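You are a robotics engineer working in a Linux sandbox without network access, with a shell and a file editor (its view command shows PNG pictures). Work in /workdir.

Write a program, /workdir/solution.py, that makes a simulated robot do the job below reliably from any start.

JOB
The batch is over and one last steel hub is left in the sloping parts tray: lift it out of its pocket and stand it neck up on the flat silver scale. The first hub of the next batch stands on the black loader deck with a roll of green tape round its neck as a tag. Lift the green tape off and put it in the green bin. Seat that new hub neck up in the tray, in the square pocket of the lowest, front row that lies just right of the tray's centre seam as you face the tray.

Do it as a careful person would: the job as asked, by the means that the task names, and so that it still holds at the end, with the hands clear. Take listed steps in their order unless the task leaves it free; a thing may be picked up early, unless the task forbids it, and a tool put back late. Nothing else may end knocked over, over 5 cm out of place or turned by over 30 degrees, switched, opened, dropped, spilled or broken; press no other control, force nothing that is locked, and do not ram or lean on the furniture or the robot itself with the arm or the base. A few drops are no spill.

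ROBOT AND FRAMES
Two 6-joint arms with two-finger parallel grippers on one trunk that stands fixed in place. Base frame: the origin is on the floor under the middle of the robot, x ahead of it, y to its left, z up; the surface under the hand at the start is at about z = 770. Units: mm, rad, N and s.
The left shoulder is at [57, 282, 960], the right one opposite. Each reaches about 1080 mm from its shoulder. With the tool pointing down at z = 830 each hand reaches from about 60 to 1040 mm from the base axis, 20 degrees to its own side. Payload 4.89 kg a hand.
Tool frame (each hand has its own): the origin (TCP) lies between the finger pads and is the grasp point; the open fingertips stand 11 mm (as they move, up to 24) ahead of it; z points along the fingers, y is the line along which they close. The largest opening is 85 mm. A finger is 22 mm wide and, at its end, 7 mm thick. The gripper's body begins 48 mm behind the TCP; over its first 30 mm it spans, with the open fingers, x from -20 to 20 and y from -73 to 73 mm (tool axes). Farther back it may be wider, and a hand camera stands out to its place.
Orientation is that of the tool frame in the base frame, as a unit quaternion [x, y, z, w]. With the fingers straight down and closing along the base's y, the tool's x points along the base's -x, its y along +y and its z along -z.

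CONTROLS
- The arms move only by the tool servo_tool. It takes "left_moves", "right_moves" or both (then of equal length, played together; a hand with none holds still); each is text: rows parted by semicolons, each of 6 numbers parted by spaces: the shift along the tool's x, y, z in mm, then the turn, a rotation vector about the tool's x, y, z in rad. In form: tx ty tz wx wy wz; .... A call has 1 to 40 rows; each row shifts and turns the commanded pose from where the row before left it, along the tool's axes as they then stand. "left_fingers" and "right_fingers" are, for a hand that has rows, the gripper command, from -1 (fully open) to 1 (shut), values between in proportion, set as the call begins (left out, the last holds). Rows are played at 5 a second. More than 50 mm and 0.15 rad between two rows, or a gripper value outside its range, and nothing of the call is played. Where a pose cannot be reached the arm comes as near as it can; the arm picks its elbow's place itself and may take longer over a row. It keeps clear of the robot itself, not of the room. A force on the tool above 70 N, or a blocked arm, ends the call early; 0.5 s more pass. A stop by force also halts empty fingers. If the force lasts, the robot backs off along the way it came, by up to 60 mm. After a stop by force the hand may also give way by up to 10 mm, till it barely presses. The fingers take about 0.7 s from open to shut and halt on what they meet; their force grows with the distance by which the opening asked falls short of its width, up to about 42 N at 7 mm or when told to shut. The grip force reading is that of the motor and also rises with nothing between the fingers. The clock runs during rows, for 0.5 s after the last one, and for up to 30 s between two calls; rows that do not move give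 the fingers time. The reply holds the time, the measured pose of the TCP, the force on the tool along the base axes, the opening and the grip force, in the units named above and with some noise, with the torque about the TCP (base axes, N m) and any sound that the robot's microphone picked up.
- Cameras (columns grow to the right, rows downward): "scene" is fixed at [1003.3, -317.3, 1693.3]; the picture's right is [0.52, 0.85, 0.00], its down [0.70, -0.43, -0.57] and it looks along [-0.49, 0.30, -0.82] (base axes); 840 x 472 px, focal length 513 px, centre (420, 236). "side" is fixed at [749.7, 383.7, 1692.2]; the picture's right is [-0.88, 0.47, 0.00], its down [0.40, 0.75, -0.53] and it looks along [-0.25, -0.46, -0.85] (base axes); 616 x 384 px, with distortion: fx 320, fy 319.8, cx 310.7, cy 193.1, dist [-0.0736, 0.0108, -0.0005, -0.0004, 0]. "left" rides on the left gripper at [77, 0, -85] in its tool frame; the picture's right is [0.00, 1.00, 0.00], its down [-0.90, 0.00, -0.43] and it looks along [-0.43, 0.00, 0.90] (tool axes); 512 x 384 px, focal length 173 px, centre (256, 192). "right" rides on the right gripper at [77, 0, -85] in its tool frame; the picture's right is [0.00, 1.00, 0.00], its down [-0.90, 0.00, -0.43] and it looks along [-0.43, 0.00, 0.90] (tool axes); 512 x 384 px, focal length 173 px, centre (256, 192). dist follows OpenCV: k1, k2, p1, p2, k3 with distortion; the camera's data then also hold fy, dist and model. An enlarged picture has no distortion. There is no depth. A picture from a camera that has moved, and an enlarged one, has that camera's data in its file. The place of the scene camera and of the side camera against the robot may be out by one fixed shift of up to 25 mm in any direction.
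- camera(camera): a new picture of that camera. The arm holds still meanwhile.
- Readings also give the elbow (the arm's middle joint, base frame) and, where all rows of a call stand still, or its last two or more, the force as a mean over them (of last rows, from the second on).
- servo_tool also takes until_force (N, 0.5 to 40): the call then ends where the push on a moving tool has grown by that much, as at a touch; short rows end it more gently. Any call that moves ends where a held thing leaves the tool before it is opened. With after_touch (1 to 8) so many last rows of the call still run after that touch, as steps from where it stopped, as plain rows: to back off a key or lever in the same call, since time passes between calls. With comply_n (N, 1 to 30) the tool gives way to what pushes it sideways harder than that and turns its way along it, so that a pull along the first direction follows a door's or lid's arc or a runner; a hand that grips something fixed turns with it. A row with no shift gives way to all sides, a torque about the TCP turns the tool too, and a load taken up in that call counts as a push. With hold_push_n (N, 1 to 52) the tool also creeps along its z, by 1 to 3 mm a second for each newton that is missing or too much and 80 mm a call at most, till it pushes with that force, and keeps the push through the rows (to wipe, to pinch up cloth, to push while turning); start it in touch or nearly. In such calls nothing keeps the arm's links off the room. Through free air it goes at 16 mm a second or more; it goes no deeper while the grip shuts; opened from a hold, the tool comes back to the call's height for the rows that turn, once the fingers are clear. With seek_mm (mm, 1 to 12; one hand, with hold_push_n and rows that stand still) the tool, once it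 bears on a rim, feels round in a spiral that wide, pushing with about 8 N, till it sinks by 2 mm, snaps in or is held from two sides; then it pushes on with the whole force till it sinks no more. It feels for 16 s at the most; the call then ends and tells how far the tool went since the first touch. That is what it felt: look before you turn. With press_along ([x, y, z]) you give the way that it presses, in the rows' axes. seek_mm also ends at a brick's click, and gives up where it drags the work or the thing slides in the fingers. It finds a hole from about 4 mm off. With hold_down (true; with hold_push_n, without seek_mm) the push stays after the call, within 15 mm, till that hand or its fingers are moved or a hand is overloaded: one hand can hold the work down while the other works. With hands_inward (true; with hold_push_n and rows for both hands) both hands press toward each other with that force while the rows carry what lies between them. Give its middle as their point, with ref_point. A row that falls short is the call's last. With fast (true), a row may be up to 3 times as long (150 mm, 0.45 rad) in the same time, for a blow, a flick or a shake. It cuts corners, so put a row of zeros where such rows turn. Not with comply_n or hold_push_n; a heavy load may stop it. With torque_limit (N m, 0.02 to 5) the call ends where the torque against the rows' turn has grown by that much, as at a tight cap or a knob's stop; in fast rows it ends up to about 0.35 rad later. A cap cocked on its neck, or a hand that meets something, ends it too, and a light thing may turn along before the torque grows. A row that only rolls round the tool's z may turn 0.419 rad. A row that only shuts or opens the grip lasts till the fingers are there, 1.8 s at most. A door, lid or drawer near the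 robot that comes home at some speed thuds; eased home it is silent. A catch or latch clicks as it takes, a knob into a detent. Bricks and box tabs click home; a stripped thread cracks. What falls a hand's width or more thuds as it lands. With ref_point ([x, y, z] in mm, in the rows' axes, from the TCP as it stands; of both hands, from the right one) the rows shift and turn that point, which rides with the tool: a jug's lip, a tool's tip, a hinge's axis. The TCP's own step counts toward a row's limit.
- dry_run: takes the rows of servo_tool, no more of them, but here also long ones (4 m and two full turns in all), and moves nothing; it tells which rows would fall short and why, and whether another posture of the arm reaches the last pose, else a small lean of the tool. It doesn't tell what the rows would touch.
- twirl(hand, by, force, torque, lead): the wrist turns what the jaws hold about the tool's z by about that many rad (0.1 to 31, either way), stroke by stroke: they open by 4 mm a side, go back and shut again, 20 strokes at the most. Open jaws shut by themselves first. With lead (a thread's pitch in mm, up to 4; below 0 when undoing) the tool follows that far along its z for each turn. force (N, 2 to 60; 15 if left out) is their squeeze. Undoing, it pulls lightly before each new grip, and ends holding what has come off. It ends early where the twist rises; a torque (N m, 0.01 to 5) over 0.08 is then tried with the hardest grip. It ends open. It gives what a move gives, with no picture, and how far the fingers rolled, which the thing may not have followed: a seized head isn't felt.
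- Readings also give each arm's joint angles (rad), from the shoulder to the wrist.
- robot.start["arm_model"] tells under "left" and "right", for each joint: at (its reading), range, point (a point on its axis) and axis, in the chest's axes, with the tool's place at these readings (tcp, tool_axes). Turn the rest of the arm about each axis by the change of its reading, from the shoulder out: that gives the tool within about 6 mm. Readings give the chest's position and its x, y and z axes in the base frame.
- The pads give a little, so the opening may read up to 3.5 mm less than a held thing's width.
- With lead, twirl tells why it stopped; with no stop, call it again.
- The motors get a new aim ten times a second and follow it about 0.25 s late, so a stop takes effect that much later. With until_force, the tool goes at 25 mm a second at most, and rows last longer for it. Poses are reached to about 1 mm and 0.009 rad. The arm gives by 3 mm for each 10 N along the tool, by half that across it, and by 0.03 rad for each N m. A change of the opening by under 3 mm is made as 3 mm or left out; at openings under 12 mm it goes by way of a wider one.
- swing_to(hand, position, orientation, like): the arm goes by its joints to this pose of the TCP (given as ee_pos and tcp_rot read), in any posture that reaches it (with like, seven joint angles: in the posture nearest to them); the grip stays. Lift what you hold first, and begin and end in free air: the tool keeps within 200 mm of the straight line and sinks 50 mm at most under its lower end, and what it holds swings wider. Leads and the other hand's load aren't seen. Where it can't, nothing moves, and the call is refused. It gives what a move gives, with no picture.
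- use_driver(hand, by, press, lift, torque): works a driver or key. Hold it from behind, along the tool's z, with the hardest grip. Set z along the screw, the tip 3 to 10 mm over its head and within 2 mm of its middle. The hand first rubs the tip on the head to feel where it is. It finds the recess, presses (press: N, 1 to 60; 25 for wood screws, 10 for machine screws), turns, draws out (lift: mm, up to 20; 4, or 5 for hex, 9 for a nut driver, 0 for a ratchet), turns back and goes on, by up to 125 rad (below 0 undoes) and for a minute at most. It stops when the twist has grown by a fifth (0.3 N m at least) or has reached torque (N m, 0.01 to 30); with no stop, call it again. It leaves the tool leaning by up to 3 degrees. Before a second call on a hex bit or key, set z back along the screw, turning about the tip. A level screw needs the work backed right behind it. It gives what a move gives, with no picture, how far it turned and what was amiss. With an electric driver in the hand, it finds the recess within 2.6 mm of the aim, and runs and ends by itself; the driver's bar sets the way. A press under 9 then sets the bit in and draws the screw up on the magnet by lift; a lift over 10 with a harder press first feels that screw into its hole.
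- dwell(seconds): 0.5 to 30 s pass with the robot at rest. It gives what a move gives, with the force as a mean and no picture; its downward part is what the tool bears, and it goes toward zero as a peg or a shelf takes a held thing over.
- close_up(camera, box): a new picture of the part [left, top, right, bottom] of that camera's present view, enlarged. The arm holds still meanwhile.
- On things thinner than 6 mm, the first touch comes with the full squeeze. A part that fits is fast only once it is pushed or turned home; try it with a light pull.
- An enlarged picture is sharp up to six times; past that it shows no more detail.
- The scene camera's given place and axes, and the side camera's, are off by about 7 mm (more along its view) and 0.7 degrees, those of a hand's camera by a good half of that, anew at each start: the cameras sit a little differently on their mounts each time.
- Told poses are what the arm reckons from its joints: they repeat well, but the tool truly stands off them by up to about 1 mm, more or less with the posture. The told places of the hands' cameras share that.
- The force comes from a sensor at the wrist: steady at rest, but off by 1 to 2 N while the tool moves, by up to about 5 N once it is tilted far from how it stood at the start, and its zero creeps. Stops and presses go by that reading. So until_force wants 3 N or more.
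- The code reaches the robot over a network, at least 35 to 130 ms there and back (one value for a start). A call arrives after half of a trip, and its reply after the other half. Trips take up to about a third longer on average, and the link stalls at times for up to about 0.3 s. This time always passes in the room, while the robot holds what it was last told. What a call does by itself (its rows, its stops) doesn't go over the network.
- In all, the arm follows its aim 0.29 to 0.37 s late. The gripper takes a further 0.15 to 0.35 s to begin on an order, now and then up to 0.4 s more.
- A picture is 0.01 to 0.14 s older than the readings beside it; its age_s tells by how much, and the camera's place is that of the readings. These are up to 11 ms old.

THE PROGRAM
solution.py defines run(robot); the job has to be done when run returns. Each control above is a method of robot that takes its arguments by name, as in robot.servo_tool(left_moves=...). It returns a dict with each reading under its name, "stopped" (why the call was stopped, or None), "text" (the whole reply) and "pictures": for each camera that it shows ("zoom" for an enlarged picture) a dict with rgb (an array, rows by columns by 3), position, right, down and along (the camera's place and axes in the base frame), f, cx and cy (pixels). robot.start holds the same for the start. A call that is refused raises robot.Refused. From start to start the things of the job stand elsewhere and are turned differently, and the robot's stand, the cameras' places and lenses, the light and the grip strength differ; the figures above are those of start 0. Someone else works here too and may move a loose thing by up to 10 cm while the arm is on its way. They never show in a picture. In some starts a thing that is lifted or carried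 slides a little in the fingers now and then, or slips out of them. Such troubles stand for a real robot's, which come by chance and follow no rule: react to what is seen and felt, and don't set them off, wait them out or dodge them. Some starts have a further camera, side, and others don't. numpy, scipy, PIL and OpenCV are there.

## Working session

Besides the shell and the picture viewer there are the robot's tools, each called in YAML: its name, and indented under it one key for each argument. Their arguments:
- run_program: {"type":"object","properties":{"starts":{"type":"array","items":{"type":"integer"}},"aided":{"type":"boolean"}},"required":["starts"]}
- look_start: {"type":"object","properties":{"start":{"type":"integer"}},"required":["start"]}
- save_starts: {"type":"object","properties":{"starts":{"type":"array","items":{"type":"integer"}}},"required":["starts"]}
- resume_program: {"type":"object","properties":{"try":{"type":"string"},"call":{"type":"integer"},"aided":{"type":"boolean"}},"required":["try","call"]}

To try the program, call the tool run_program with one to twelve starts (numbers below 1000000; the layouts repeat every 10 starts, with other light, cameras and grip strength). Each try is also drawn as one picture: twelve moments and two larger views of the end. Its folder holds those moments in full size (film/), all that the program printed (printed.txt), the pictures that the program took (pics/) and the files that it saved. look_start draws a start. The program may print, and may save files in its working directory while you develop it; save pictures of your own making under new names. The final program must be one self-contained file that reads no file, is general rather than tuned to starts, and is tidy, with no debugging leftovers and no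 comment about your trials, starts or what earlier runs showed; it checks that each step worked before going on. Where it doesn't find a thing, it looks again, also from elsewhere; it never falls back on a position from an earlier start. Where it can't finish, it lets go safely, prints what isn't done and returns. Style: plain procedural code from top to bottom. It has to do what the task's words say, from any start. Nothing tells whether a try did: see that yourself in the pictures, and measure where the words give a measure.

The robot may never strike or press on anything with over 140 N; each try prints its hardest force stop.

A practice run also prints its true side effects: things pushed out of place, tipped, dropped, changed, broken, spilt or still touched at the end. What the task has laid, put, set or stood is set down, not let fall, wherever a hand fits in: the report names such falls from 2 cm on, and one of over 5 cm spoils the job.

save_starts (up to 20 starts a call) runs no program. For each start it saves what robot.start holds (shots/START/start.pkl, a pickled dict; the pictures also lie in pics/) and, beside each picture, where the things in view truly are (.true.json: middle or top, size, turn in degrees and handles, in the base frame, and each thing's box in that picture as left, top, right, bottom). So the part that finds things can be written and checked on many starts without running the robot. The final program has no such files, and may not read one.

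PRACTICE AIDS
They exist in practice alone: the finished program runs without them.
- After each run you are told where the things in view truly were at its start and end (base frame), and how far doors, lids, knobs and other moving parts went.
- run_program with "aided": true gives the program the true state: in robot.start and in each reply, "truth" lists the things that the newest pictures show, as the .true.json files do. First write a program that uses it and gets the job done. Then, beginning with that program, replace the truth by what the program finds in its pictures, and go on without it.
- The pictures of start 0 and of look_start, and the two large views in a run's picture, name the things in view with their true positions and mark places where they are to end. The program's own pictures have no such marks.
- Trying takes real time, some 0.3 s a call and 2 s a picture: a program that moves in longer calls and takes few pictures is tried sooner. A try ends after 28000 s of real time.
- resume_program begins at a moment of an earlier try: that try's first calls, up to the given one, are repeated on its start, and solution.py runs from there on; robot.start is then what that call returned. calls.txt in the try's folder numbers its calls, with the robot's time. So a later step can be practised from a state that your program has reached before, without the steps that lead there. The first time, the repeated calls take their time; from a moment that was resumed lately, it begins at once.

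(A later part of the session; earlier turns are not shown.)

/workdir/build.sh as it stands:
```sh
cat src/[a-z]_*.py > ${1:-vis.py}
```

```bash
cd /workdir && cat src/h_handle.py src/i_job.py src/z_log.py
```

```text
# ---------------------------------------------------------------- taking, carrying and setting down

def grasp(point, along, closing, width, depth, room=13):
    """The fingers on both sides of a point, their tips the depth beyond it and the room off it."""
    closing = unit(closing - (closing @ along) * along)
    return {"place": point + along * (depth - finger_reach(width)), "point": point,
            "axes": np.stack([np.cross(closing, along), closing, along], 1),
            "width": width, "opening": min(width + 2 * room, 85)}


def grasps(name, thing):
    """Ways to take the thing, the best first."""
    at, axis = thing["at"], thing["axis"]
    tilt, towards = angle(axis, UP), unit(axis * [1, 1, 0] + [1e-6, 0, 0])
    level = np.cross(UP, towards)

    def rolled(*rolls):
        return [tool_axes(-axis, roll)[:, 1] for roll in rolls]

    def from_side(point, width, leans, room=13):
        return [grasp(point, turn(level, lean) @ -UP, side * level, width, 10, room)
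                for lean, side in product(leans, (1, -1))]

    if name == "tape":
        if tilt > 25:
            faces = [grasp(at + 24 * UP, -UP, side * axis, 19, 8, 8) for side in (1, -1) if tilt > 70]
            return faces + from_side(at, 62, (min(tilt, 30), 0))
        return ([grasp(at, -axis, closing, 62, 5.5) for closing in rolled(0, 30, -30, 60, -60, 90, -90)]
                + [grasp(at + 22 * spoke, -axis, side * spoke, 18, 3, 5) for spoke in ring(axis, 12) for side in (1, -1)])
    # Pads that close along the slope keep a leaning hub from swinging between them.
    if tilt < 25:
        return [grasp(at + 18 * axis, -axis, closing, 32, 14, room)
                for room, closing in product((13, 5), rolled(90, -90, 60, -60, 30, -30, 0))]
    leans = sorted({min(lean, tilt) for lean in (45, 35, 25, 15, 5, -5, -15) if tilt - lean < 96}, reverse=True)
    return (from_side(at + 24 * axis, 32, leans) + from_side(at + 28 * axis, 32, leans, 4)
            + from_side(at - 5 * axis, 66, (0, 20, -20)) + from_side(at - 25 * axis, 46, (0, -20, -35), 5))


def approach(cell, name, hand):
    """Bring an open hand, this one if it can, to just short of a clear grasp. Returns hand and grasp."""
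    thing = cell["things"][name]
    stack = [other for other, body in cell["things"].items()
             if other not in ("scale", "bin") and np.linalg.norm((body["at"] - thing["at"])[:2]) < 15]
    ways = [way for way in grasps(name, thing)
            if way["axes"][0, 0] < 0.7 and all(is_clear(cell, way["place"] - back * way["axes"][:, 2], way["axes"],
                                                        (way["opening"], way["width"]), stack) for back in (0, 20, 40, 60))]
    log("ways", len(ways))
    takers = [taker for taker in (hand, other_hand(hand)) if serves(taker, thing["at"])]
    for taker, way in product(takers, ways[:10]):
        ahead = 60 * way["axes"][:, 2]
        if travel(cell, taker, [(way["place"] - ahead, way["axes"])], [ahead]):
            fingers(cell, taker, way["opening"])
            return taker, way
    raise Mishap(f"no hand can get at the {name}")


def drift(cell, name, hand):
    """How far the thing stands from where it was measured, by a new picture from the hand."""
    thing, shape = cell["things"][name], SHAPES[name]
    view = picture(cell, hand, thing["at"], 60)
    locked = [np.r_[0, 0, 0, side] for side in across(thing["axis"])] + [np.r_[UP, 0, 0, 0]]
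    seen = best_of([fit_round(shape, [view], thing["at"] + shift, thing["axis"], locked)
                    for shift in [np.zeros(3), *(4 * ring(UP, 4))]])
    log("drift", name, seen["at"] - thing["at"], seen["score"])
    if not is_borne_out(shape, [view], seen):
        raise Mishap(f"the {name} is no longer where it was")
    return seen["at"] - thing["at"]


def weight_on(cell, hand):
    return -cell["now"].get(hand + "_mean force", cell["now"][hand + "_wrist_force"])[2]


def pick_up(cell, name, hand):
    """Take the thing and lift it clear of what it rests on."""
    hand, way = approach(cell, name, hand)
    thing, axes = cell["things"][name], way["axes"]
    shift = drift(cell, name, hand)
    if move(cell, hand, way["place"] + shift, axes, 5, until_force=8):
        short = (way["place"] - tool_pose(cell, hand)[0]) @ axes[:, 2]
        if short > 4:
            raise Mishap(f"the fingers met something on the way to the {name}")
        way["place"] = way["place"] - (short + 3) * axes[:, 2]
    shift = drift(cell, name, hand)
    move(cell, hand, way["place"] + shift, axes)
    fingers(cell, hand, way["opening"])
    tare = weight_on(cell, hand)
    fingers(cell, hand, 0)
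    log("closed", opening_of(cell, hand), way["width"], cell["now"][hand + "_gripper_force"])
    if abs(opening_of(cell, hand) - way["width"]) > 6:
        fingers(cell, hand, way["opening"])
        raise Mishap(f"the fingers did not close on the {name} as planned")
    place, axes = tool_pose(cell, hand)
    cell["load"] = {"name": name, "hand": hand, "width": way["width"], "opening": way["opening"],
                    "at": (thing["at"] + shift - place) @ axes, "axis": thing["axis"] @ axes}
    if name == "tape":
        lift = 58 * unit(UP + thing["axis"] * (angle(thing["axis"], UP) < 60))
    elif angle(thing["axis"], UP) < 25:
        sunk = on_ground(cell, thing["at"], HUB_HALF)[2] - thing["at"][2]
        lift = (max(sunk, 0) + CARRY_GAP) * thing["axis"]
    else:
        # High enough for the hub to swing upright under the fingers.
        rise = ground(cell, way["point"], 45, [name]) + 74 - way["point"][2]
        lift = rise * UP + 8 * thing["axis"] * [1, 1, 0]
    if move(cell, hand, place + lift, axes, 5, until_force=25):
        raise Mishap(f"the {name} is caught on something")
    fingers(cell, hand, 0)
    weight = weight_on(cell, hand) - tare
    log("weight", weight)
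    if (weight > HUB_WEIGHT / 2) != (name != "tape"):
        raise Mishap(f"the hand does not bear the weight of the {name} alone")
    check_load(cell)


def check_load(cell):
    """See how the held thing sits between the fingers now: it may have slid or swung."""
    load = cell["load"]
    shape, hand = SHAPES[load["name"]], load["hand"]
    note_load(cell, hand)
    thing, (place, axes) = cell["things"][load["name"]], tool_pose(cell, hand)
    view = picture(cell, hand, thing["at"], 75)
    closing, pivot = axes[:, 1], place + 10 * axes[:, 2]

    def fits(guess, swings, slides):
        turns = [turn(closing, degrees) for degrees in swings]
        return [fit_round(shape, [view], pivot + swung @ (guess["at"] - pivot) - slide * UP, swung @ guess["axis"],
                          [np.r_[0, 0, 0, np.cross(swung @ guess["axis"], closing)]])
                for swung, slide in product(turns, slides)]

    seen = best_of(fits(thing, [0], (0, 5)))
    for swings, slides in ((range(-15, 16, 5), range(0, 29, 4)), (range(-120, 121, 8), (0, 6, 12))):
        if seen["score"] < LEAST_SCORE + 0.15:
            seen = best_of([seen] + fits(thing, swings, slides))
            seen = best_of([seen] + fits(seen, range(-6, 7, 2), (-3, 0, 3)))
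    log("load", (seen["at"] - place) @ axes, seen["axis"] @ axes, round(seen["score"], 2))
    if seen["score"] > LEAST_SCORE:
        load.update(at=(seen["at"] - place) @ axes, axis=seen["axis"] @ axes)
    note_load(cell, hand)


def load_points(load):
    return hull_points(SHAPES[load["name"]], load["at"], load["axis"])


def carry(cell, at, attitudes):
    """Carry the load's middle to the place, in the first attitude in reach.

    It goes low over the ground, so that a fall is short, and in legs with a look at it after each.
    """
    load = cell["load"]
    hand = load["hand"]

    def path_in(axes):
        body = np.concatenate([load_points(load), hand_points(load["width"])[::7]])
        goal = (at - axes @ load["at"], axes)
        return route(cell, tool_pose(cell, hand), goal, body, CARRY_GAP - 3, 18, [load["name"]])

    for axes in attitudes:
        path = path_in(axes)
        if in_reach(cell, hand, path + [(path[-1][0] + 35 * axes[:, 2], axes)]):
            for _ in range(20):
                play(cell, hand, path[:6] if len(path) > 8 else path)
                check_load(cell)
                if len(path) <= 8:
                    return
                path = path_in(axes)
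            break
    raise Mishap(f"the {hand} hand cannot carry the {load['name']} there")


def holding(cell, axis, rolls):
    """Attitudes of the tool that keep the load's axis in this direction."""
    plain = [tool_axes(-axis, roll) for roll in rolls]
    return [swing(axes @ cell["load"]["axis"], axis) @ axes for axes in plain]


def lower(cell, direction, distance, force=5):
    """Let the load down till it rests. Returns how far it went, or None if it met nothing."""
    hand = cell["load"]["hand"]
    place, axes = tool_pose(cell, hand)
    touched = move(cell, hand, place + distance * direction, axes, 3, until_force=force)
    return float((tool_pose(cell, hand)[0] - place) @ direction) if touched else None


def release(cell):
    """Open the fingers and draw them back."""
    load, cell["load"] = cell["load"], None
    fingers(cell, load["hand"], load["opening"])
    place, axes = tool_pose(cell, load["hand"])
    move(cell, load["hand"], place - 60 * axes[:, 2], axes, 12)
    fingers(cell, load["hand"], 85)


def set_down(cell, floor):
    """Set the load down on what lies under it at this height, and let go."""
    place, axes = tool_pose(cell, cell["load"]["hand"])
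    gap = (place + load_points(cell["load"]) @ axes.T)[:, 2].min() - floor
    went = lower(cell, -UP, gap + 14)
    log("set down", gap, went)
    if went is None:
        raise Mishap("there is nothing to set the load on")
    release(cell)


def free_spot(cell, near, hands):
    """The nearest place on the deck that these hands serve, with room all round it."""
    spots = square_grid(deck_middle(cell), 500, 10).reshape(-1, 3)
    spots = spots[on_deck(cell, spots, 90) & (spots[:, 0] < cell["tray"]["at"][0] - TRAY_FRONT)
                  & serves(hands[0], spots, 80) & serves(hands[1], spots, 80)]
    for room in (85, 65, 50):
        free = spots[ground(cell, spots, room, [cell["load"]["name"]]) == cell["deck"]]
        if len(free):
            return on_ground(cell, free[np.linalg.norm((free - near)[:, :2], axis=1).argmin()])
    raise Mishap("there is no free place on the deck")


def put_aside(cell, next_hand):
    """Turn the load as near upright as the hand can, and set it on the deck for the next hand to take."""
    load = cell["load"]
    hand = load["hand"]
    for _ in range(3):
        place, axes = tool_pose(cell, hand)
        pivot, tilt = place + 10 * axes[:, 2], angle(axes @ load["axis"], UP)
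        for degrees in np.arange(min(tilt, 90), 6, -8):
            turned = turn(np.cross(axes @ load["axis"], UP), degrees) @ axes
            goal = (pivot - 10 * turned[:, 2], turned)
            if (angle(turned[:, 2], -UP) < 50 and is_clear(cell, goal[0] - 10 * UP, turned, [load["width"]], [load["name"]])
                    and in_reach(cell, hand, between((place, axes), goal, 5))):
                move(cell, hand, *goal, 2)
                check_load(cell)
                break
        else:
            break
    place, axes = tool_pose(cell, hand)
    spot = free_spot(cell, place + axes @ load["at"], (hand, next_hand))
    hang = ((load["at"] - load_points(load)) @ axes[2]).max()
    carry(cell, spot + (hang + CARRY_GAP) * UP, [turn(UP, yaw) @ axes for yaw in (0, 30, -30, 60, -60)])
    set_down(cell, spot[2])


def let_go(cell):
    """After a mishap: set down what is held, open the hands and lift them clear."""
    try:
        if cell["load"]:
            lower(cell, -UP, 160)
            release(cell)
    except (Mishap, cell["robot"].Refused):
        cell["load"] = None
    for hand in PARKED:
        place, axes = tool_pose(cell, hand)
        if place[2] < PARKED[hand][2] - 150 or opening_of(cell, hand) < 80:
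            cell["now"] = cell["robot"].servo_tool(**{hand + "_moves": as_rows((place, axes), [
                (place - 12 * k * axes[:, 2], axes) for k in range(1, 7)])})
            fingers(cell, hand, 85)
    cell["now"] = cell["robot"].dwell(seconds=3)


# ---------------------------------------------------------------- the job

def hover_over(cell, name, height, attitudes):
    """Carry the load to a height over the scale's pan or the bin's middle, and follow it if it has moved."""
    load, things, rise = cell["load"], cell["things"], 0
    for _ in range(6):
        box = things[name]
        carry(cell, box["goal"] + (height + rise) * UP, attitudes(box))
        view = picture(cell, load["hand"])
        hide(view, hull_points(SHAPES[load["name"]], things[load["name"]]["at"], things[load["name"]]["axis"]))
        seen = find_box(SHAPES[name], view, box["at"], 160)
        log("hover", name, seen and (seen["goal"], seen["yaw"]))
        if seen is None:
            rise += 60
            if rise > 130:
                break
            continue
        things[name] = seen
        if not rise and np.linalg.norm(seen["goal"] - box["goal"]) < 9 and angle(seen["R"][:, 0], box["R"][:, 0]) % 170 < 10:
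            return
        rise = 0
    raise Mishap(f"the {name} is not where it was")


def put_on_scale(cell):
    hover_over(cell, "scale", HUB_HALF + CARRY_GAP, lambda scale: holding(cell, UP, (90, 0, -90)))
    if angle(cell["things"]["old hub"]["axis"], UP) > 5:
        carry(cell, cell["things"]["scale"]["goal"] + (HUB_HALF + CARRY_GAP) * UP, holding(cell, UP, (90, 0, -90)))
    set_down(cell, cell["things"]["scale"]["at"][2])


def put_in_bin(cell):
    """The hand is wider than the bin's short side, so the fingers line up with its long side."""
    load = cell["load"]
    hang = (load_points(load) - load["at"])[:, 2].max()
    hover_over(cell, "bin", hang + CARRY_GAP,
               lambda box: [tool_axes(-UP, roll) for roll in sorted((box["yaw"] - 90, box["yaw"] + 90), key=abs)])
    place, axes = tool_pose(cell, load["hand"])
    if move(cell, load["hand"], place - (BIN["height"] - 10) * UP, axes, 5, until_force=8):
        raise Mishap("the hand met something on its way into the bin")
    set_down(cell, cell["deck"] + 3)


def seat_of_pocket(cell):
    """The middle and the axis of a hub that is seated in the target pocket."""
    normal = cell["tray"]["R"][:, 2]
    return pocket_floor(cell["tray"], *TARGET_POCKET) + HUB_HALF * normal, normal


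def put_in_pocket(cell):
    load, (seat, normal) = cell["load"], seat_of_pocket(cell)
    hand, rolls = load["hand"], (90, -90, 60, 30, 0)
    carry(cell, seat + (POCKET_DEPTH + CARRY_GAP) * normal, holding(cell, normal, rolls))
    for nudge in ([0, 0, 0], [1.5, 0, 0], [-1.5, 0, 0], [0, 1.5, 0], [0, -1.5, 0]):
        axes = tool_pose(cell, hand)[1]
        axes = swing(axes @ load["axis"], normal) @ axes
        above = seat + cell["tray"]["R"] @ nudge + (POCKET_DEPTH + 6) * normal - axes @ load["at"]
        move(cell, hand, above + 6 * normal, axes, 5)
        move(cell, hand, above, axes, 5)
        went = lower(cell, -normal, POCKET_DEPTH + 14, 8)
        log("pocket", went, cell["now"][hand + "_wrist_force"])
        if went is not None and went > POCKET_DEPTH + 2:
            release(cell)
            return
        move(cell, hand, above + 10 * normal, axes, 5)
        check_load(cell)
    put_aside(cell, hand)
    raise Mishap("the new hub would not go into its pocket")


def is_on_scale(cell, hub):
    off = hub["at"] - cell["things"]["scale"]["goal"] - HUB_HALF * UP
    log("on scale", off, angle(hub["axis"], UP))
    return angle(hub["axis"], UP) < 6 and np.linalg.norm(off[:2]) < 35 and abs(off[2]) < 7


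def is_in_bin(cell, tape):
    box = cell["things"]["bin"]
    off = (tape["at"] - box["at"]) @ box["R"]
    log("in bin", off)
    return bool((np.abs(off[:2]) < BIN["size"] / 2 - 10).all()) and off[2] < -35


def is_seated(cell, hub):
    seat, normal = seat_of_pocket(cell)
    off = (hub["at"] - seat) @ cell["tray"]["R"]
    log("seated", off, angle(hub["axis"], normal))
    return angle(hub["axis"], normal) < 3.5 and np.linalg.norm(off[:2]) < 6 and abs(off[2]) < 3


def bring(cell, name, destination, put, is_in_place, put_already=False):
    """Take the thing to its place and see that it is there, starting over after any mishap."""
    trouble = None
    for _ in range(ATTEMPTS):
        try:
            if destination:
                locate_box(cell, destination)
            hand = hand_for(cell["things"][destination]["at"] if destination else seat_of_pocket(cell)[0])
            thing = locate(cell, name, hand)
            if put_already and is_in_place(cell, thing):
                return
            put_already = False
            pick_up(cell, name, hand)
            load = cell["load"]
            fit_to_place = name == "tape" or (angle(load["axis"], -UP) < 12 and load["at"][2] < 43)
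            if load["hand"] == hand and fit_to_place:
                put(cell)
                put_already = True
            else:
                put_aside(cell, hand)
        except (Mishap, cell["robot"].Refused) as mishap:
            trouble, put_already = mishap, False
            print(f"Starting over with the {name}: {mishap}")
            log("MISHAP", mishap)
            let_go(cell)
    raise Mishap(trouble or f"the {name} would not stay in its place")


def run(robot):
    cell = {"robot": robot, "now": robot.start, "things": {}, "plugs": [], "mounts": {}, "load": None}
    cell["cameras"] = {hand: hand_camera(cell, hand) for hand in PARKED}
    steps = [("stand the old hub on the scale", "old hub", "scale", put_on_scale, is_on_scale),
             ("put the tape in the bin", "tape", "bin", put_in_bin, is_in_bin),
             ("seat the new hub in its pocket", "new hub", None, put_in_pocket, is_seated)]
    left_to_do = [step[0] for step in steps]
    try:
        survey(cell)
        for words, *step in steps:
            bring(cell, *step)
            left_to_do.remove(words)
        left_to_do = [steps[0][0]]
        bring(cell, *steps[0][1:], put_already=True)
        left_to_do = []
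        for hand in PARKED:
            park(cell, hand)
    except (Mishap, robot.Refused) as mishap:
        print(f"Stopped: {mishap}")
        let_go(cell)
    print("Not done: " + "; ".join(left_to_do) if left_to_do else "The job is done.")


import pickle
np.set_printoptions(precision=2, suppress=True, linewidth=250)
_LOG = []
_CELL = {}
def log(*a):
    if not _LOG: _LOG.append(open('log.txt', 'w'))
    t = _CELL['cell']['now']['time'] if _CELL else 0
    print(('%.0f ' % t + ' '.join(str(x) for x in a)).replace('array', '').replace('np.float64', ''), file=_LOG[0], flush=True)
_picture = picture
def picture(cell, hand, spot=None, half=0.0):
    _CELL['cell'] = cell
    v = _picture(cell, hand, spot, half)
    _CELL['n'] = _CELL.get('n', 0) + 1
    small = {k: x for k, x in v.items() if k not in ('grey', 'rgb', 'hidden')}
    small.update(png=cv2.imencode('.png', v['rgb'])[1], hid=np.packbits(v['hidden']), spot=spot, half=half, time=cell['now']['time'], tool=tool_pose(cell, hand),
                 cell={k: cell.get(k) for k in ('tray', 'deck', 'things', 'load', 'plugs')})
    with open('views.pkl', 'ab') as f: pickle.dump(small, f)
    return v
```

```bash
cd /workdir && cat src/c_tray.py src/d_round.py src/e_flat.py
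```

```text
# ---------------------------------------------------------------- the tray

def dark_quads(view):
    """Four-cornered patches that are darker than their surroundings."""
    groups = []
    for level in np.geomspace(25, 235, 26):
        dark = (view["grey"] < level).astype(np.uint8)
        for outline in cv2.findContours(dark, cv2.RETR_LIST, cv2.CHAIN_APPROX_NONE)[0]:
            area = -cv2.contourArea(outline, True)
            if not 70 < area < 20000:
                continue
            hull = cv2.convexHull(outline)
            quad = cv2.approxPolyDP(hull, 0.05 * cv2.arcLength(hull, True), True)
            if len(quad) != 4 or not 0.88 < cv2.contourArea(quad) / area < 1.12:
                continue
            quad = quad[:, 0].astype(float)
            if not in_sight(view, quad).all():
                continue
            for group in groups:
                if np.linalg.norm(group[-1].mean(0) - quad.mean(0)) < 0.3 * np.sqrt(area):
                    group.append(quad)
                    break
            else:
                groups.append([quad])
    return np.array([group[len(group) * 2 // 3] for group in groups]).reshape(-1, 4, 2)


def grow_lattice(quads, seed):
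    """Lattice cells and picture middles of the quads that continue the seed quad's pattern."""
    square = np.array([[-1, -1], [1, -1], [1, 1], [-1, 1]]) * POCKET / 2
    warp = cv2.getPerspectiveTransform(np.float32(quads[seed]), np.float32(square))
    for rings in (1, 1, 2, 3, 5, 8):
        flat = cv2.perspectiveTransform(quads.reshape(1, -1, 2), warp).reshape(-1, 4, 2)
        cells = np.rint(flat.mean(1) / PITCH)
        corners = flat - flat.mean(1, keepdims=True)
        fits = ((np.abs(flat.mean(1) - cells * PITCH).max(1) < 17)
                & (np.abs(np.abs(corners) - POCKET / 2).max((1, 2)) < 10)
                & (np.abs(cells).max(1) <= rings))
        model = cells[fits, None] * PITCH + np.sign(corners[fits]) * POCKET / 2
        warp = None if fits.sum() < 2 else cv2.findHomography(quads[fits].reshape(-1, 2),
                                                              model.reshape(-1, 2))[0]
        if warp is None:
            return [], []
    return cells[fits], quads[fits].mean(1)


def pocket_local(column, row):
    """Columns count from the seam to the left as one faces the tray, rows from the front."""
    column, row = np.broadcast_arrays(column, row)
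    return np.stack([row * STEP, column * STEP + np.sign(column) * SEAM_MARGIN, 0.0 * row], -1)


def from_tray(tray, local):
    return tray["at"] + np.asarray(local) @ tray["R"].T


def pocket_floor(tray, column, row):
    return from_tray(tray, pocket_local(column, row) - POCKET_DEPTH * UP)


def plane_pose(view, model, pixels):
    """Frame in which the flat model's points show at these pixels, and the misfit in mm."""
    flat = (pixels - view["centre"]) / view["f"]
    _, spin, shift = cv2.solvePnP(model, flat, np.eye(3), None, flags=cv2.SOLVEPNP_IPPE)
    spin, shift = cv2.solvePnPRefineLM(model, flat, np.eye(3), None, spin, shift)
    frame = {"at": view["at"] + view["R"] @ shift[:, 0], "R": view["R"] @ cv2.Rodrigues(spin)[0]}
    misses = on_plane(view, pixels, frame["at"], frame["R"][:, 2]) - from_tray(frame, model)
    return frame, float(np.linalg.norm(misses, axis=1).mean())


def find_tray(view):
    """The tray's frame from one picture, or None.

    The origin lies on the plate where the seam crosses the front row; x runs up the slope,
    y to the left and z out of the plate.
    """
    quads = dark_quads(view)
    seeds = sorted(range(len(quads)), key=lambda k: -cv2.contourArea(np.float32(quads[k])))
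    grown = [grow_lattice(quads, seed) for seed in seeds[:30]]
    cells, pixels = max(grown, key=lambda pair: len(pair[0]), default=([], []))
    if len(cells) < 10:
        return None
    axes = plane_pose(view, np.c_[cells * PITCH, np.zeros(len(cells))], pixels)[0]["R"]
    uphill = max(([a, b] for a in (-1, 1) for b in (-1, 1)), key=lambda d: axes[2, :2] @ d)
    rows = (cells @ uphill).astype(int)
    columns = (cells @ [-uphill[1], uphill[0]] * np.sign(axes[2, 2])).astype(int)
    for seam in set(range(columns.min(), columns.max())) - set(columns):
        front = rows.min() - (rows.min() + seam + 1) % 2
        tray, misfit = plane_pose(view, pocket_local(columns - seam, rows - front), pixels)
        if misfit < 3 and 5 < angle(tray["R"][:, 2], UP) < 30 and seam_shows(view, tray):
            return tray
    return None


def seam_shows(view, tray):
    """True if a thin dark line runs up the middle, and the plate ends just before the front row."""
    def shade(xs, ys):
        x, y = np.meshgrid(xs, ys, indexing="ij")
        pixels = project(view, from_tray(tray, np.stack([x, y, 0 * x], -1)))
        return np.log(sample(view["grey"], pixels) + 25)[in_sight(view, pixels).all(1)]

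    strip = shade(np.linspace(-60, 200, 40), np.arange(-12, 12.1, 1.0))
    plate, deck = shade([-75, -60, -45], [-12, 12]), shade([-135, -150, -165], [-12, 12])
    if len(strip) < 10 or len(plate) < 2 or len(deck) < 2:
        return False
    dip = np.mean((strip[:, :-14] + strip[:, 14:]) / 2 - strip[:, 7:-7], 0)
    return bool(dip.max() > 0.025 and np.median(deck) < np.median(plate) - 0.25)


def pockets():
    """Column and row of the pockets in the tray's front part."""
    return [(c, r) for r in range(5) for c in range(-5, 6)
            if c and (c + r) % 2 and abs(c) <= r + 3]


def pocket_edges():
    """Points on the pockets' rims in the tray's frame, with tangents that keep the hole to the left."""
    corners = np.array([[1, 0, 0], [0, 1, 0], [-1, 0, 0], [0, -1, 0], [1, 0, 0]]) * POCKET / np.sqrt(2)
    sides = np.diff(corners, axis=0)
    rim = (corners[:4, None] + np.array([0.25, 0.5, 0.75])[:, None] * sides[:, None]).reshape(-1, 3)
    middles = pocket_local(*np.transpose(pockets()))
    return ((middles[:, None] + rim).reshape(-1, 3),
            np.tile(np.repeat(unit(sides), 3, 0), (len(middles), 1)))


def calibrate(tray, views):
    """Fit the tray's frame and each hand camera's mounting error to the pockets' rims.

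    Returns the tray, the mounting errors by hand and the median misfit in mm.
    """
    points, tangents = pocket_edges()
    hands = sorted({view["hand"] for view in views})

    def unpack(x):
        mounts = {hand: x[6 * k + 6:6 * k + 12] for k, hand in enumerate(hands)}
        return dict(tray, at=tray["at"] + x[:3],
                    R=tray["R"] @ Rotation.from_rotvec(x[3:6]).as_matrix()), mounts

    def misfit(x, found):
        frame, mounts = unpack(x)
        parts = []
        for view, (keep, marks, normals, size) in zip(views, found):
            pixels = project(remount(view, mounts[view["hand"]]), frame["at"] + points[keep] @ frame["R"].T)
            parts.append(((pixels - marks) * normals).sum(1) * size)
        return np.concatenate(parts + [x[6:] / np.tile([8, 8, 8, 0.015, 0.015, 0.015], len(hands))])

    x = np.zeros(6 + 6 * len(hands))
    for reach in (18, 10, 5, 2.5, 1.5):
        frame, mounts = unpack(x)
        world, found = frame["at"] + points @ frame["R"].T, []
        for view in views:
            view = remount(view, mounts[view["hand"]])
            pixels, normals, offsets, slopes = edge_search(view, world, tangents @ frame["R"].T, reach)
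            offset, height = best_peak(offsets, slopes, slopes)
            marks = pixels + offset[:, None] * normals
            keep = in_sight(view, pixels) & in_sight(view, marks) & (height > 0.025)
            size = (world[keep] - view["at"]) @ view["R"][:, 2] / view["f"]
            found.append((keep, marks[keep], normals[keep], size))
        x = least_squares(misfit, x, args=(found,), loss="soft_l1", f_scale=reach / 6,
                          x_scale=np.tile([1, 1, 1, 0.004, 0.004, 0.004], 1 + len(hands))).x
    return (*unpack(x), float(np.median(np.abs(misfit(x, found)))))


# ---------------------------------------------------------------- hubs and tape

def ring(axis, count):
    """Unit vectors spread evenly round the axis."""
    u, v = across(axis)
    turns = np.linspace(0, 2 * np.pi, count, endpoint=False)[:, None]
    return np.cos(turns) * u + np.sin(turns) * v


def outline(shape, at, axis, eye):
    """Points and tangents of the edges of a round thing that can be seen from the eye."""
    points, tangents = [], []
    for radius, height in shape["creases"]:
        spokes = ring(axis, int(radius * 2))
        points.append(at + height * axis + radius * spokes)
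        tangents.append(np.cross(axis, spokes))
    aside = (eye - at) - ((eye - at) @ axis) * axis
    distance, towards = np.linalg.norm(aside), unit(aside)
    for (radius, low), (other, high) in zip(shape["profile"][:-1], shape["profile"][1:]):
        if radius == other and distance > radius + 10:
            lean = radius / distance
            heights = np.arange(low + 1.5, high - 1, 2.0)[:, None]
            for side in (-1, 1):
                out = lean * towards + side * np.sqrt(1 - lean ** 2) * np.cross(axis, towards)
                points.append(at + radius * out + heights * axis)
                tangents.append(np.tile(axis, (len(heights), 1)))
    points, tangents = np.concatenate(points), np.concatenate(tangents)
    path = (points - at)[:, None] + unit(eye - points)[:, None] * (np.arange(1, 26) ** 1.4)[:, None]
    height = path @ axis
    radius = np.sqrt(np.maximum((path ** 2).sum(2) - height ** 2, 0))
    outer = np.interp(height, shape["profile"][:, 1], shape["profile"][:, 0], 0, 0)
    inner = np.where(height > shape["bore"][1], shape["bore"][0] + 0.1, 0)
    free = ~((radius < outer - 0.1) & (radius > inner)).any(1)
    return points[free], tangents[free]


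def hull_points(shape, at, axis):
    return np.concatenate([at + height * axis + radius * ring(axis, 24) for radius, height in shape["profile"]])


def fit_round(shape, views, at, axis, locked=(), reaches=(5, 4, 3, 2, 1.5, 1.2, 1)):
    """Draw the thing's edges onto those in the pictures.

    locked holds motions (shift, turn) that the thing cannot make. Returns the thing: its middle,
    its axis and its score, the share of its edges that the pictures bear out in the worst direction.
    """
    for reach in reaches:
        rows, misses, weights, slants = [], [], [], []
        for view in views:
            points, tangents = outline(shape, at, axis, view["at"])
            seen = in_sight(view, project(view, points))
            points, tangents = points[seen], tangents[seen]
            if len(points) < 30:
                continue
            pixels, normals, offsets, slopes = edge_search(view, points, tangents, reach)
            nearness = np.exp(-(offsets / offsets[-1]) ** 2)
            offset, height = best_peak(offsets, np.abs(slopes), nearness * slopes ** 2 / (slopes ** 2 + 0.04 ** 2))
            marks = pixels + offset[:, None] * normals
            plane = unit(np.cross(rays(view, marks), rays(view, marks + normals[:, ::-1] * [1, -1])))
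            rows.append(np.c_[plane, np.cross(points - at, plane) / 30])
            misses.append(((view["at"] - points) * plane).sum(1))
            weights.append(height ** 2 / (height ** 2 + 0.03 ** 2))
            slants.append((normals @ ring(UP, 8)[:4, :2].T) ** 4)
        if not rows:
            return {"at": at, "axis": axis, "score": 0.0}
        rows, misses, weights, slants = (np.concatenate(part) for part in (rows, misses, weights, slants))
        stiffness = 0.3 * np.eye(6) + sum(1e4 * np.outer(motion, motion) for motion in locked)
        step = np.zeros(6)
        for _ in range(4):
            hits = weights / (1 + ((rows @ step - misses) / (0.4 * reach)) ** 2)
            step = np.linalg.solve(rows.T @ (rows * hits[:, None]) + stiffness, rows.T @ (hits * misses))
        at, axis = at + step[:3], Rotation.from_rotvec(step[3:] / 30).apply(axis)
    return {"at": at, "axis": axis, "score": float((hits @ slants / (slants.sum(0) + 1)).min())}


def settle(shape, views, guesses):
    """The best fit from several guesses (middle, axis), tried again with the axis leant all round."""
    def fit(at, axis, other):
        no_turn = [np.r_[0, 0, 0, side] for side in across(other)]
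        shifted = fit_round(shape, views, at + shape["face"] * (axis - other), other, no_turn, (5, 3))
        return fit_round(shape, views, shifted["at"], other, (), (4, 3, 2, 1.5, 1.2, 1))

    best = best_of([fit(at, axis, axis) for at, axis in guesses]
                   + [fit(at, axis, UP) for at, axis in guesses if 3 < angle(axis, UP) < 40])
    if best["score"] < LEAST_SCORE / 2:
        return best
    leant = [unit(best["axis"] + lean * spoke) for lean in (0.12, 0.25) for spoke in ring(best["axis"], 5)]
    return best_of([best] + [fit(best["at"], best["axis"], other) for other in leant])


def best_of(fits):
    return max(fits, key=lambda fit: fit["score"])


def is_borne_out(shape, views, thing):
    """True if each picture by itself shows the thing in very nearly this pose."""
    scores = [fit_round(shape, [view], thing["at"], thing["axis"], (), (2, 1.5, 1.2, 1))["score"] for view in views]
    log("borne out", np.array(scores))
    return min(scores) > LEAST_SCORE


def templates(shape):
    """Axes spread over all directions, and the thing's edges as seen along z for each of them."""
    if "templates" not in shape:
        k = np.arange(1000) + 0.5
        z = 1 - 2 * k / len(k)
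        axes = np.c_[np.sqrt(1 - z * z) * np.cos(2.39996 * k), np.sqrt(1 - z * z) * np.sin(2.39996 * k), z]
        camera = {"at": np.array([0.0, 0.0, -260.0]), "R": np.eye(3), "f": 260 / CELL,
                  "centre": np.full(2, PATCH // 2)}
        bank = lil_matrix((len(axes), BINS * PATCH * PATCH), dtype=np.float32)
        for index, axis in enumerate(axes):
            points, tangents = outline(shape, np.zeros(3), axis, camera["at"])
            pixels = project(camera, points)
            x, y = (project(camera, points + tangents) - pixels).T
            slant = np.rint(np.arctan2(x, -y) / np.pi * BINS).astype(int) % BINS
            col, row = np.rint(pixels).astype(int).clip(0, PATCH - 1).T
            cells = np.unique((slant * PATCH + row) * PATCH + col)
            bank[index, cells] = 1 / len(cells)
        shape["templates"] = axes, bank.tocsr()
    return shape["templates"]


def match_round(shape, view, spot):
    """Rough poses (strength, middle, axis) of the thing within a tile round the spot."""
    distance = np.linalg.norm(spot - view["at"])
    ahead = unit(spot - view["at"])
    size = 2 * (PATCH + int(TILE / CELL))
    camera = {"at": view["at"], "R": np.stack([*across(ahead), ahead], 1), "f": 2 * distance / CELL,
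              "centre": np.full(2, size // 2 - 1)}
    pixels = project(view, view["at"] + distance * rays(camera, np.stack(np.meshgrid(*[np.arange(size)] * 2), -1)))
    seen = in_sight(view, pixels)
    if not seen[PATCH:-PATCH, PATCH:-PATCH].any():
        return []
    gy, gx = np.gradient(cv2.GaussianBlur(np.log(sample(view["grey"], pixels) + 25), (0, 0), 0.5))
    steep = np.hypot(gx, gy)
    slants = np.arctan2(gy, gx) - np.arange(BINS)[:, None, None] * np.pi / BINS
    edges = steep ** 2 / (steep ** 2 + 0.03 ** 2) * np.maximum(np.cos(2 * slants), 0)
    edges = np.where(cv2.erode(seen.astype(np.uint8), np.ones((3, 3))), edges, 0.3)
    edges = maximum_filter(edges.astype(np.float32), (1, 3, 3))[:, ::2, ::2]
    windows = np.lib.stride_tricks.sliding_window_view(edges, (PATCH, PATCH), (1, 2))
    axes, bank = templates(shape)
    axes = axes @ camera["R"].T
    if shape is TAPE:
        axes = axes * np.where(axes[:, 2:] < 0, -1, 1)
    strengths = (bank @ windows.transpose(0, 3, 4, 1, 2).reshape(bank.shape[1], -1)).reshape(-1, *windows.shape[1:3])
    best = strengths.max(0)
    return [(float(best[row, col]), view["at"] + distance * rays(camera, 2 * (np.array([col, row]) + PATCH // 2)),
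             axes[strengths[:, row, col].argmax()])
            for row, col in np.argwhere(best == maximum_filter(best, 7))]


def rough_poses(shape, view, spots):
    """The likeliest rough poses (middle, axis) round these spots, best first and well apart."""
    poses = []
    for strength, at, axis in sorted((match for spot in spots for match in match_round(shape, view, spot)),
                                     key=lambda match: -match[0]):
        if strength > 0.55 and all(np.linalg.norm(at - other) > 12 for other, _ in poses):
            poses.append((at, axis))
    return poses


# ---------------------------------------------------------------- scale, bin and coloured things

def tint(view, channel):
    """How surely each pixel is red (channel 0) or green (channel 1), from 0 to 1."""
    rgb = cv2.GaussianBlur(view["rgb"].astype(np.float32), (0, 0), 0.7)
    lead = rgb[..., channel] - np.delete(rgb, channel, 2).max(2)
    return ((lead / (rgb[..., channel] + 12) - (0.3, 0.06)[channel]) / 0.08).clip(0, 1)


def from_above(view, image, middle, half, step):
    """The image redrawn on a level square round the middle: places, values and what is in sight."""
    places = square_grid(middle, half, step)
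    pixels = project(view, places)
    return places, sample(image, pixels), in_sight(view, pixels)


def find_box(shape, view, near, half):
    """The scale or the bin within half (mm) of a place at the height of its top, or None."""
    step = 4.0
    places, match, seen = from_above(view, tint(view, 1), near, half + 160, step)
    if seen.sum() < 500:
        return None
    if shape is SCALE:
        shade = np.log(sample(view["grey"], project(view, places)) + 10)
        match = ((shade - np.percentile(shade[seen], 25) - 0.3) / 0.4).clip(0, 1) * (1 - match)
    field = np.float32((2 * match - 1) * seen)
    grid = square_grid(np.zeros(3), 40 * step, step)
    best = (0.0, None, None)
    for yaw in range(-90, 90, 3):
        axes = turn(UP, yaw)
        beyond = (np.abs(grid @ axes[:, :2]) - shape["size"] / 2).max(2)
        band = np.float32(np.clip(-beyond / step, -1, 1) * np.clip((14 - np.abs(beyond)) / step, 0, 1))
        band = np.where(band > 0, band / band[band > 0].sum(), -band / band[band < 0].sum()) / 2
        fit = cv2.matchTemplate(field, band, cv2.TM_CCORR)
        row, col = np.unravel_index(fit.argmax(), fit.shape)
        if fit[row, col] > best[0]:
            best = (fit[row, col], {"at": places[row + 40, col + 40], "R": axes, "yaw": yaw},
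                    (np.abs(band) * seen[row:row + 81, col:col + 81]).sum())
    fit, box, share = best
    if fit < 0.38 or fit < 0.58 * share:
        return None
    return dict(box, score=fit, goal=pan_middle(view, box) if shape is SCALE else box["at"])


def pan_middle(view, scale):
    """The middle of the scale's pan, which lies away from the end with the dark tare key."""
    darkness = []
    for end in (1, -1):
        _, shade, seen = from_above(view, view["grey"], scale["at"] + end * scale["R"] @ TARE_KEY, 16, 2.0)
        darkness.append(np.log(np.percentile(shade, 90) / (np.percentile(shade, 10) + 1)) if seen.all() else 0)
    if max(darkness) < 0.3:
        return scale["at"]
    return scale["at"] + np.sign(darkness[0] - darkness[1]) * scale["R"] @ PAN_MIDDLE


def patches(view, channel, near, half, least, most):
    """Middles of the compact red (0) or green (1) patches that are least to most mm long."""
    places, strength, seen = from_above(view, tint(view, channel), near, half, 3.0)
    mask = cv2.morphologyEx(np.uint8((strength > 0.9) & seen), cv2.MORPH_CLOSE, np.ones((3, 3)))
    count, labels, boxes, _ = cv2.connectedComponentsWithStats(mask)
    return [places[labels == k].mean(0) for k in range(1, count)
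            if least < 3 * boxes[k, 2:4].max() < most and boxes[k, 4] > 0.3 * boxes[k, 2:4].max() ** 2]


def wears_green(view, at, axis):
    """True if the picture is green where a roll of tape in this pose would be."""
    pixels = project(view, at + 25 * ring(axis, 24))
    seen = in_sight(view, pixels)
    return bool(seen.any() and sample(tint(view, 1), pixels)[seen].mean() > 0.45)
```

```bash
cd /workdir && cat tests/drop.py scen.txt devlib.py; ls tests runs | head -120
```

```text
import fcntl, json
with open('/workdir/scen.txt', 'r+') as _f:
    fcntl.flock(_f, fcntl.LOCK_EX)
    _lines = _f.read().splitlines()
    _f.seek(0); _f.truncate(); _f.write('\n'.join(_lines[1:] + _lines[:1]))
SCEN = json.loads(_lines[0])
_play, _carry, _G = play, carry, []
def carry(cell, at, attitudes):
    here = cell["things"][cell["load"]["name"]]["at"]
    _G[:] = [tool_pose(cell, cell["load"]["hand"])[0], np.linalg.norm((at - here)[:2])]
    try: _carry(cell, at, attitudes)
    finally: _G[:] = []
def play(cell, hand, path, **options):
    load = cell["load"]
    if load and load["name"] in SCEN and _G and _G[1] > 100:
        f, up, tilt = SCEN[load["name"]]
        d = np.array([np.linalg.norm((p - _G[0])[:2]) for p, _ in path])
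        if d[-1] >= f * _G[1]:
            SCEN.pop(load["name"])
            print('drop', load["name"], f, up, tilt)
            _play(cell, hand, path[:int(np.argmax(d >= f * _G[1])) + 1])
            place, axes = tool_pose(cell, hand)
            if up or tilt:
                _play(cell, hand, between((place, axes), (place + up * UP, turn([1, 0, 0], tilt) @ axes), 20))
            fingers(cell, hand, 85)
            place, axes = tool_pose(cell, hand)
            log("DROPPED", load["name"], place)
            cell["things"][load["name"]]["at"] = on_ground(cell, place, SHAPES[load["name"]]["heights"][0])
            cell["load"] = None
            raise Mishap("injected")
    return _play(cell, hand, path, **options)
{"old hub":[0.15,0,0],"tape":[0.03,0,0],"new hub":[0.5,0,0]}
{"old hub":[0.07,0,0],"tape":[0.12,0,0],"new hub":[0.7,0,0]}
{"old hub":[0.23,0,0],"tape":[0.5,0,60],"new hub":[0.82,0,0]}
{"old hub":[0.55,0,0],"tape":[0.2,0,0],"new hub":[0.95,0,0]}import pickle,time,os,numpy as np,cv2
import vis
from vis import *
np.set_printoptions(precision=2,suppress=True,linewidth=200)
def mk(d,mounts={}):
    v=as_view(d['pic'],mounts.get(d['cam'],np.zeros(6))); v['hand']=d['cam']
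    if d['tool'] is not None: hide_hand(v,d['tool'][0],d['tool'][1],d['width'])
    return v
def loadrun(s):
    D=pickle.load(open(f'runs/005_start{s}/data.pkl','rb'))
    cal=[d for d in D if d['tag']=='cal']
    t=find_tray(mk(cal[2]))
    t,m,e=calibrate(t,[mk(d) for d in cal if d['zoom']])
    return D,t,m
def draw(v,th,scale=1):
    im=cv2.resize(v['rgb'],None,fx=scale,fy=scale,interpolation=cv2.INTER_CUBIC)
    p,_=outline(th['shape'],th['at'],th['axis'],v['at'])
    px=project(v,p)
    for q,ok in zip(px,in_sight(v,px)):
        q=(q+0.5)*scale-0.5
        cv2.circle(im,(int(round(q[0]*4)),int(round(q[1]*4))),4,(255,0,0) if ok else (0,0,255),-1,cv2.LINE_AA,2)
    return im
def crop(v,th,size=400,half=55):
    c=project(v,th['at']); w=half*v['f']/((th['at']-v['at'])@v['R'][:,2]); sc=size/2/w
    im=draw(v,th,sc); c=(c+.5)*sc
    return cv2.getRectSubPix(im,(size,size),(float(c[0]),float(c[1])))
def hubtruth(d,near):
    return min([t for t in d['truth'] if t['name']=='steel hub'],key=lambda t:np.linalg.norm(np.array(t['centre'])-near))
def aim(v,z):
    return on_plane(v,np.array(v['rgb'].shape[1::-1])/2,np.array([0,0,z]),UP)
def grid(ims,cols):
    while len(ims)%cols: ims.append(np.zeros_like(ims[0]))
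    return np.vstack([np.hstack(ims[i:i+cols]) for i in range(0,len(ims),cols)])[...,::-1]
def views(run):
    out=[]
    with open(f'runs/{run}/views.pkl','rb') as f:
        while True:
            try: v=pickle.load(f)
            except EOFError: break
            v['rgb']=cv2.imdecode(v['png'],1); v['hidden']=np.unpackbits(v['hid']).reshape(v['rgb'].shape[:2])>0
            v['grey']=cv2.GaussianBlur(v['rgb'].astype(np.float32).mean(2),(0,0),0.8); out.append(v)
    return out
runs:
002_start0
003_start0
004_start1
004_start10
004_start11
004_start12
004_start2
004_start3
004_start4
004_start5
004_start6
004_start7
004_start8
004_start9
005_start13
005_start14
005_start15
005_start16
005_start17
005_start18
005_start19
005_start20
005_start21
005_start22
006_start0
007_start23
007_start24
008_start16
008_start21
008_start24
009_start13
009_start14
009_start24
010_start24
010_start25
010_start26
010_start27
010_start28
010_start29
011_start26
012_start26
012_start28
012_start29
012_start30
012_start31
012_start32
013_start24
013_start28
013_start29
013_start30
014_start24
014_start26
014_start27
014_start29
014_start30
015_start30
015_start33
015_start35
015_start37
016_start33
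017_start33

tests:
cal.py
drop.py
false.py
parkq.py
q.py
```

View /workdir/start0/pics/000_scene.png

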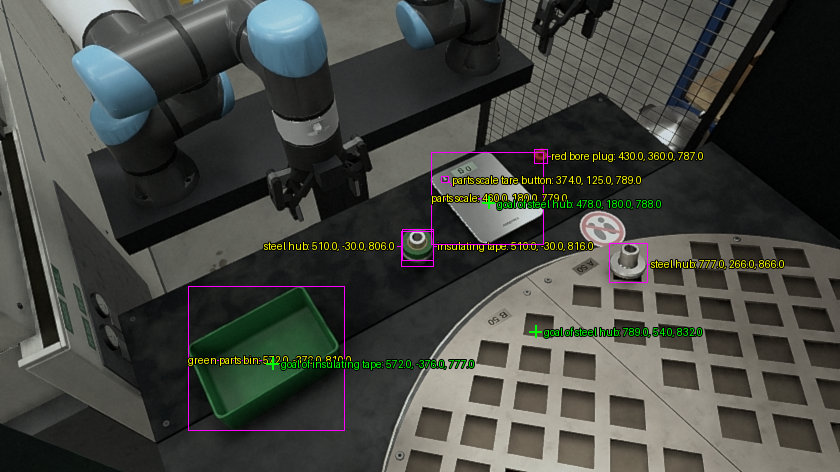

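```bash
cd /workdir && sh build.sh solution.py && sh build.sh && for d in runs/015_start35 runs/015_start37; do echo == $d; cut -c1-170 $d/log.txt | tail -60; done
```

```text
== runs/015_start35
262 load [0.47 0.44 6.89] [-0.39 -0.   -0.92] 0.76
264 load [-0.25  0.57  7.09] [-0.39 -0.   -0.92] 0.71
267 load [-1.   -0.34  6.68] [-0.39 -0.   -0.92] 0.74
269 load [-0.83 -0.36  6.83] [-0.38 -0.   -0.92] 0.69
269 hover bin (([ 570.57, -263.62,  850.07]), -27)
276 set down 24.18366454975819 22.59999999999991
285 bin [ 570.57 -259.62  850.07] -27 [ 570.57 -259.62  850.07]
292 inspect tape right {'at': ([ 570.1 , -256.48,  784.21]), 'axis': ([-0.01, -0.  ,  1.  ]), 'score': 0.5887573639766872}
292 borne out [0.63 0.62]
292 in bin [ -1.84   2.58 -65.86]
304 inspect new hub left {'at': ([559.14, -29.73, 806.5 ]), 'axis': ([0., 0., 1.]), 'score': 0.59383932449813}
304 borne out [0.59 0.63]
304 ways 14
312 drift new hub [-0.43 -0.14 -0.  ] 0.7081200401660583
312 borne out [0.71]
316 drift new hub [-0.52 -0.15  0.  ] 0.7345160677803276
316 borne out [0.75]
321 closed 32.0 32 41.9
324 weight 7.62
324 load [ 0.25  0.11 26.71] [-0.01  0.   -1.  ] 0.71
327 load [ 0.39  0.15 26.52] [-0.01  0.   -1.  ] 0.74
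330 load [ 0.37  0.24 26.8 ] [-0.01  0.   -1.  ] 0.72
334 DROPPED new hub [814.1  53.5 924.4]
334 MISHAP injected
349 inspect new hub left {'at': ([835.8 ,  53.66, 875.48]), 'axis': ([0.24, 0.01, 0.97]), 'score': 0.5483155307441216}
349 borne out [0.52 0.58]
349 ways 14
357 MISHAP no hand can get at the new hub
369 inspect new hub left {'at': ([835.75,  53.65, 875.65]), 'axis': ([0.25, 0.01, 0.97]), 'score': 0.5446208358023661}
369 borne out [0.53 0.57]
369 ways 14
377 MISHAP no hand can get at the new hub
389 inspect new hub left {'at': ([835.76,  53.54, 875.61]), 'axis': ([0.25, 0.01, 0.97]), 'score': 0.5295041735135733}
389 borne out [0.54 0.6 ]
389 ways 14
397 MISHAP no hand can get at the new hub
409 inspect new hub left {'at': ([835.92,  53.47, 875.46]), 'axis': ([0.25, 0.01, 0.97]), 'score': 0.5722362940586128}
409 borne out [0.57 0.59]
409 ways 14
417 MISHAP no hand can get at the new hub
429 inspect new hub left {'at': ([835.44,  53.53, 876.02]), 'axis': ([0.25, 0.01, 0.97]), 'score': 0.5427573252330891}
429 borne out [0.51 0.59]
429 ways 14
436 MISHAP no hand can get at the new hub
449 inspect new hub left {'at': ([835.74,  53.45, 875.56]), 'axis': ([0.25, 0.01, 0.97]), 'score': 0.5184275482850045}
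449 borne out [0.51 0.58]
449 ways 14
456 MISHAP no hand can get at the new hub
469 inspect new hub left {'at': ([835.61,  53.49, 875.8 ]), 'axis': ([0.25, 0.01, 0.97]), 'score': 0.5501673645607845}
469 borne out [0.54 0.6 ]
469 ways 14
477 MISHAP no hand can get at the new hub
489 inspect new hub left {'at': ([835.73,  53.41, 875.72]), 'axis': ([0.25, 0.01, 0.97]), 'score': 0.5388786965083793}
489 borne out [0.51 0.59]
489 ways 14
497 MISHAP no hand can get at the new hub
510 inspect new hub left {'at': ([835.54,  53.52, 875.7 ]), 'axis': ([0.24, 0.01, 0.97]), 'score': 0.5173043980247637}
510 borne out [0.54 0.58]
510 ways 14
518 MISHAP no hand can get at the new hub
== runs/015_start37
291 load [ 0.37 -0.6  27.84] [-0.01  0.   -1.  ] 0.68
294 DROPPED new hub [806.5  34.5 907.3]
294 MISHAP injected
308 inspect new hub left {'at': ([796.69,  92.54, 801.47]), 'axis': ([0.94, 0.03, 0.35]), 'score': 0.1569163102042167}
308 borne out [0.23 0.06]
312 lookout new hub [806.5   34.5  824.63] [(([ 708.8 , -123.72,  805.23]), 0.57), (([ 700.89, -116.92,  811.63]), 0.15), (([ 712.7 , -145.43,  769.65]), 0.26), (([ 699.8
333 inspect new hub right {'at': ([ 709.15, -123.78,  804.76]), 'axis': ([-0.43, -0.83,  0.36]), 'score': 0.5734294102025578}
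333 borne out [0.65 0.49]
333 ways 5
342 drift new hub [ 1.17  0.59 -0.  ] 0.6859848376233879
342 borne out [0.72]
345 MISHAP the fingers met something on the way to the new hub
360 inspect new hub right {'at': ([ 707.6 , -124.69,  804.53]), 'axis': ([-0.33, -0.87,  0.36]), 'score': 0.5739456053848174}
360 borne out [0.67 0.52]
360 ways 6
369 drift new hub [ 1.24  0.56 -0.  ] 0.6506150518168293
369 borne out [0.67]
372 MISHAP the fingers met something on the way to the new hub
386 inspect new hub right {'at': ([ 707.09, -124.08,  804.19]), 'axis': ([-0.34, -0.87,  0.36]), 'score': 0.5970077547104639}
386 borne out [0.68 0.54]
386 ways 6
395 drift new hub [0.85 0.32 0.  ] 0.6466074299421641
395 borne out [0.68]
398 MISHAP the fingers met something on the way to the new hub
412 inspect new hub right {'at': ([ 707.02, -125.62,  804.2 ]), 'axis': ([-0.34, -0.87,  0.36]), 'score': 0.6117788960619209}
412 borne out [0.68 0.54]
412 ways 6
420 drift new hub [0.92 0.57 0.  ] 0.6525978981363574
420 borne out [0.68]
423 MISHAP the fingers met something on the way to the new hub
437 inspect new hub right {'at': ([ 706.42, -125.25,  804.93]), 'axis': ([-0.35, -0.86,  0.36]), 'score': 0.6084165893899843}
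437 borne out [0.68 0.54]
437 ways 6
446 drift new hub [1.08 0.54 0.  ] 0.646321000334213
446 borne out [0.67]
449 MISHAP the fingers met something on the way to the new hub
463 inspect new hub right {'at': ([ 706.89, -124.83,  805.14]), 'axis': ([-0.35, -0.86,  0.36]), 'score': 0.5784310912693955}
463 borne out [0.67 0.53]
463 ways 6
472 drift new hub [1.   0.52 0.  ] 0.6448356037676046
472 borne out [0.68]
474 MISHAP the fingers met something on the way to the new hub
489 inspect new hub right {'at': ([ 707.35, -124.79,  804.11]), 'axis': ([-0.35, -0.87,  0.36]), 'score': 0.5986808605909631}
489 borne out [0.67 0.54]
489 ways 6
498 drift new hub [0.96 0.45 0.  ] 0.6627010186537405
498 borne out [0.68]
501 MISHAP the fingers met something on the way to the new hub
515 inspect new hub right {'at': ([ 708.04, -124.66,  804.19]), 'axis': ([-0.35, -0.87,  0.36]), 'score': 0.6023073012868628}
515 borne out [0.66 0.54]
515 ways 6
524 drift new hub [0.91 0.25 0.  ] 0.643353282011243
524 borne out [0.67]
527 MISHAP the fingers met something on the way to the new hub
541 inspect new hub right {'at': ([ 708.37, -125.2 ,  804.16]), 'axis': ([-0.35, -0.87,  0.36]), 'score': 0.600904868350085}
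541 borne out [0.65 0.54]
541 ways 6
550 drift new hub [1.42 0.58 0.  ] 0.6637177277813877
550 borne out [0.68]
553 MISHAP the fingers met something on the way to the new hub
```

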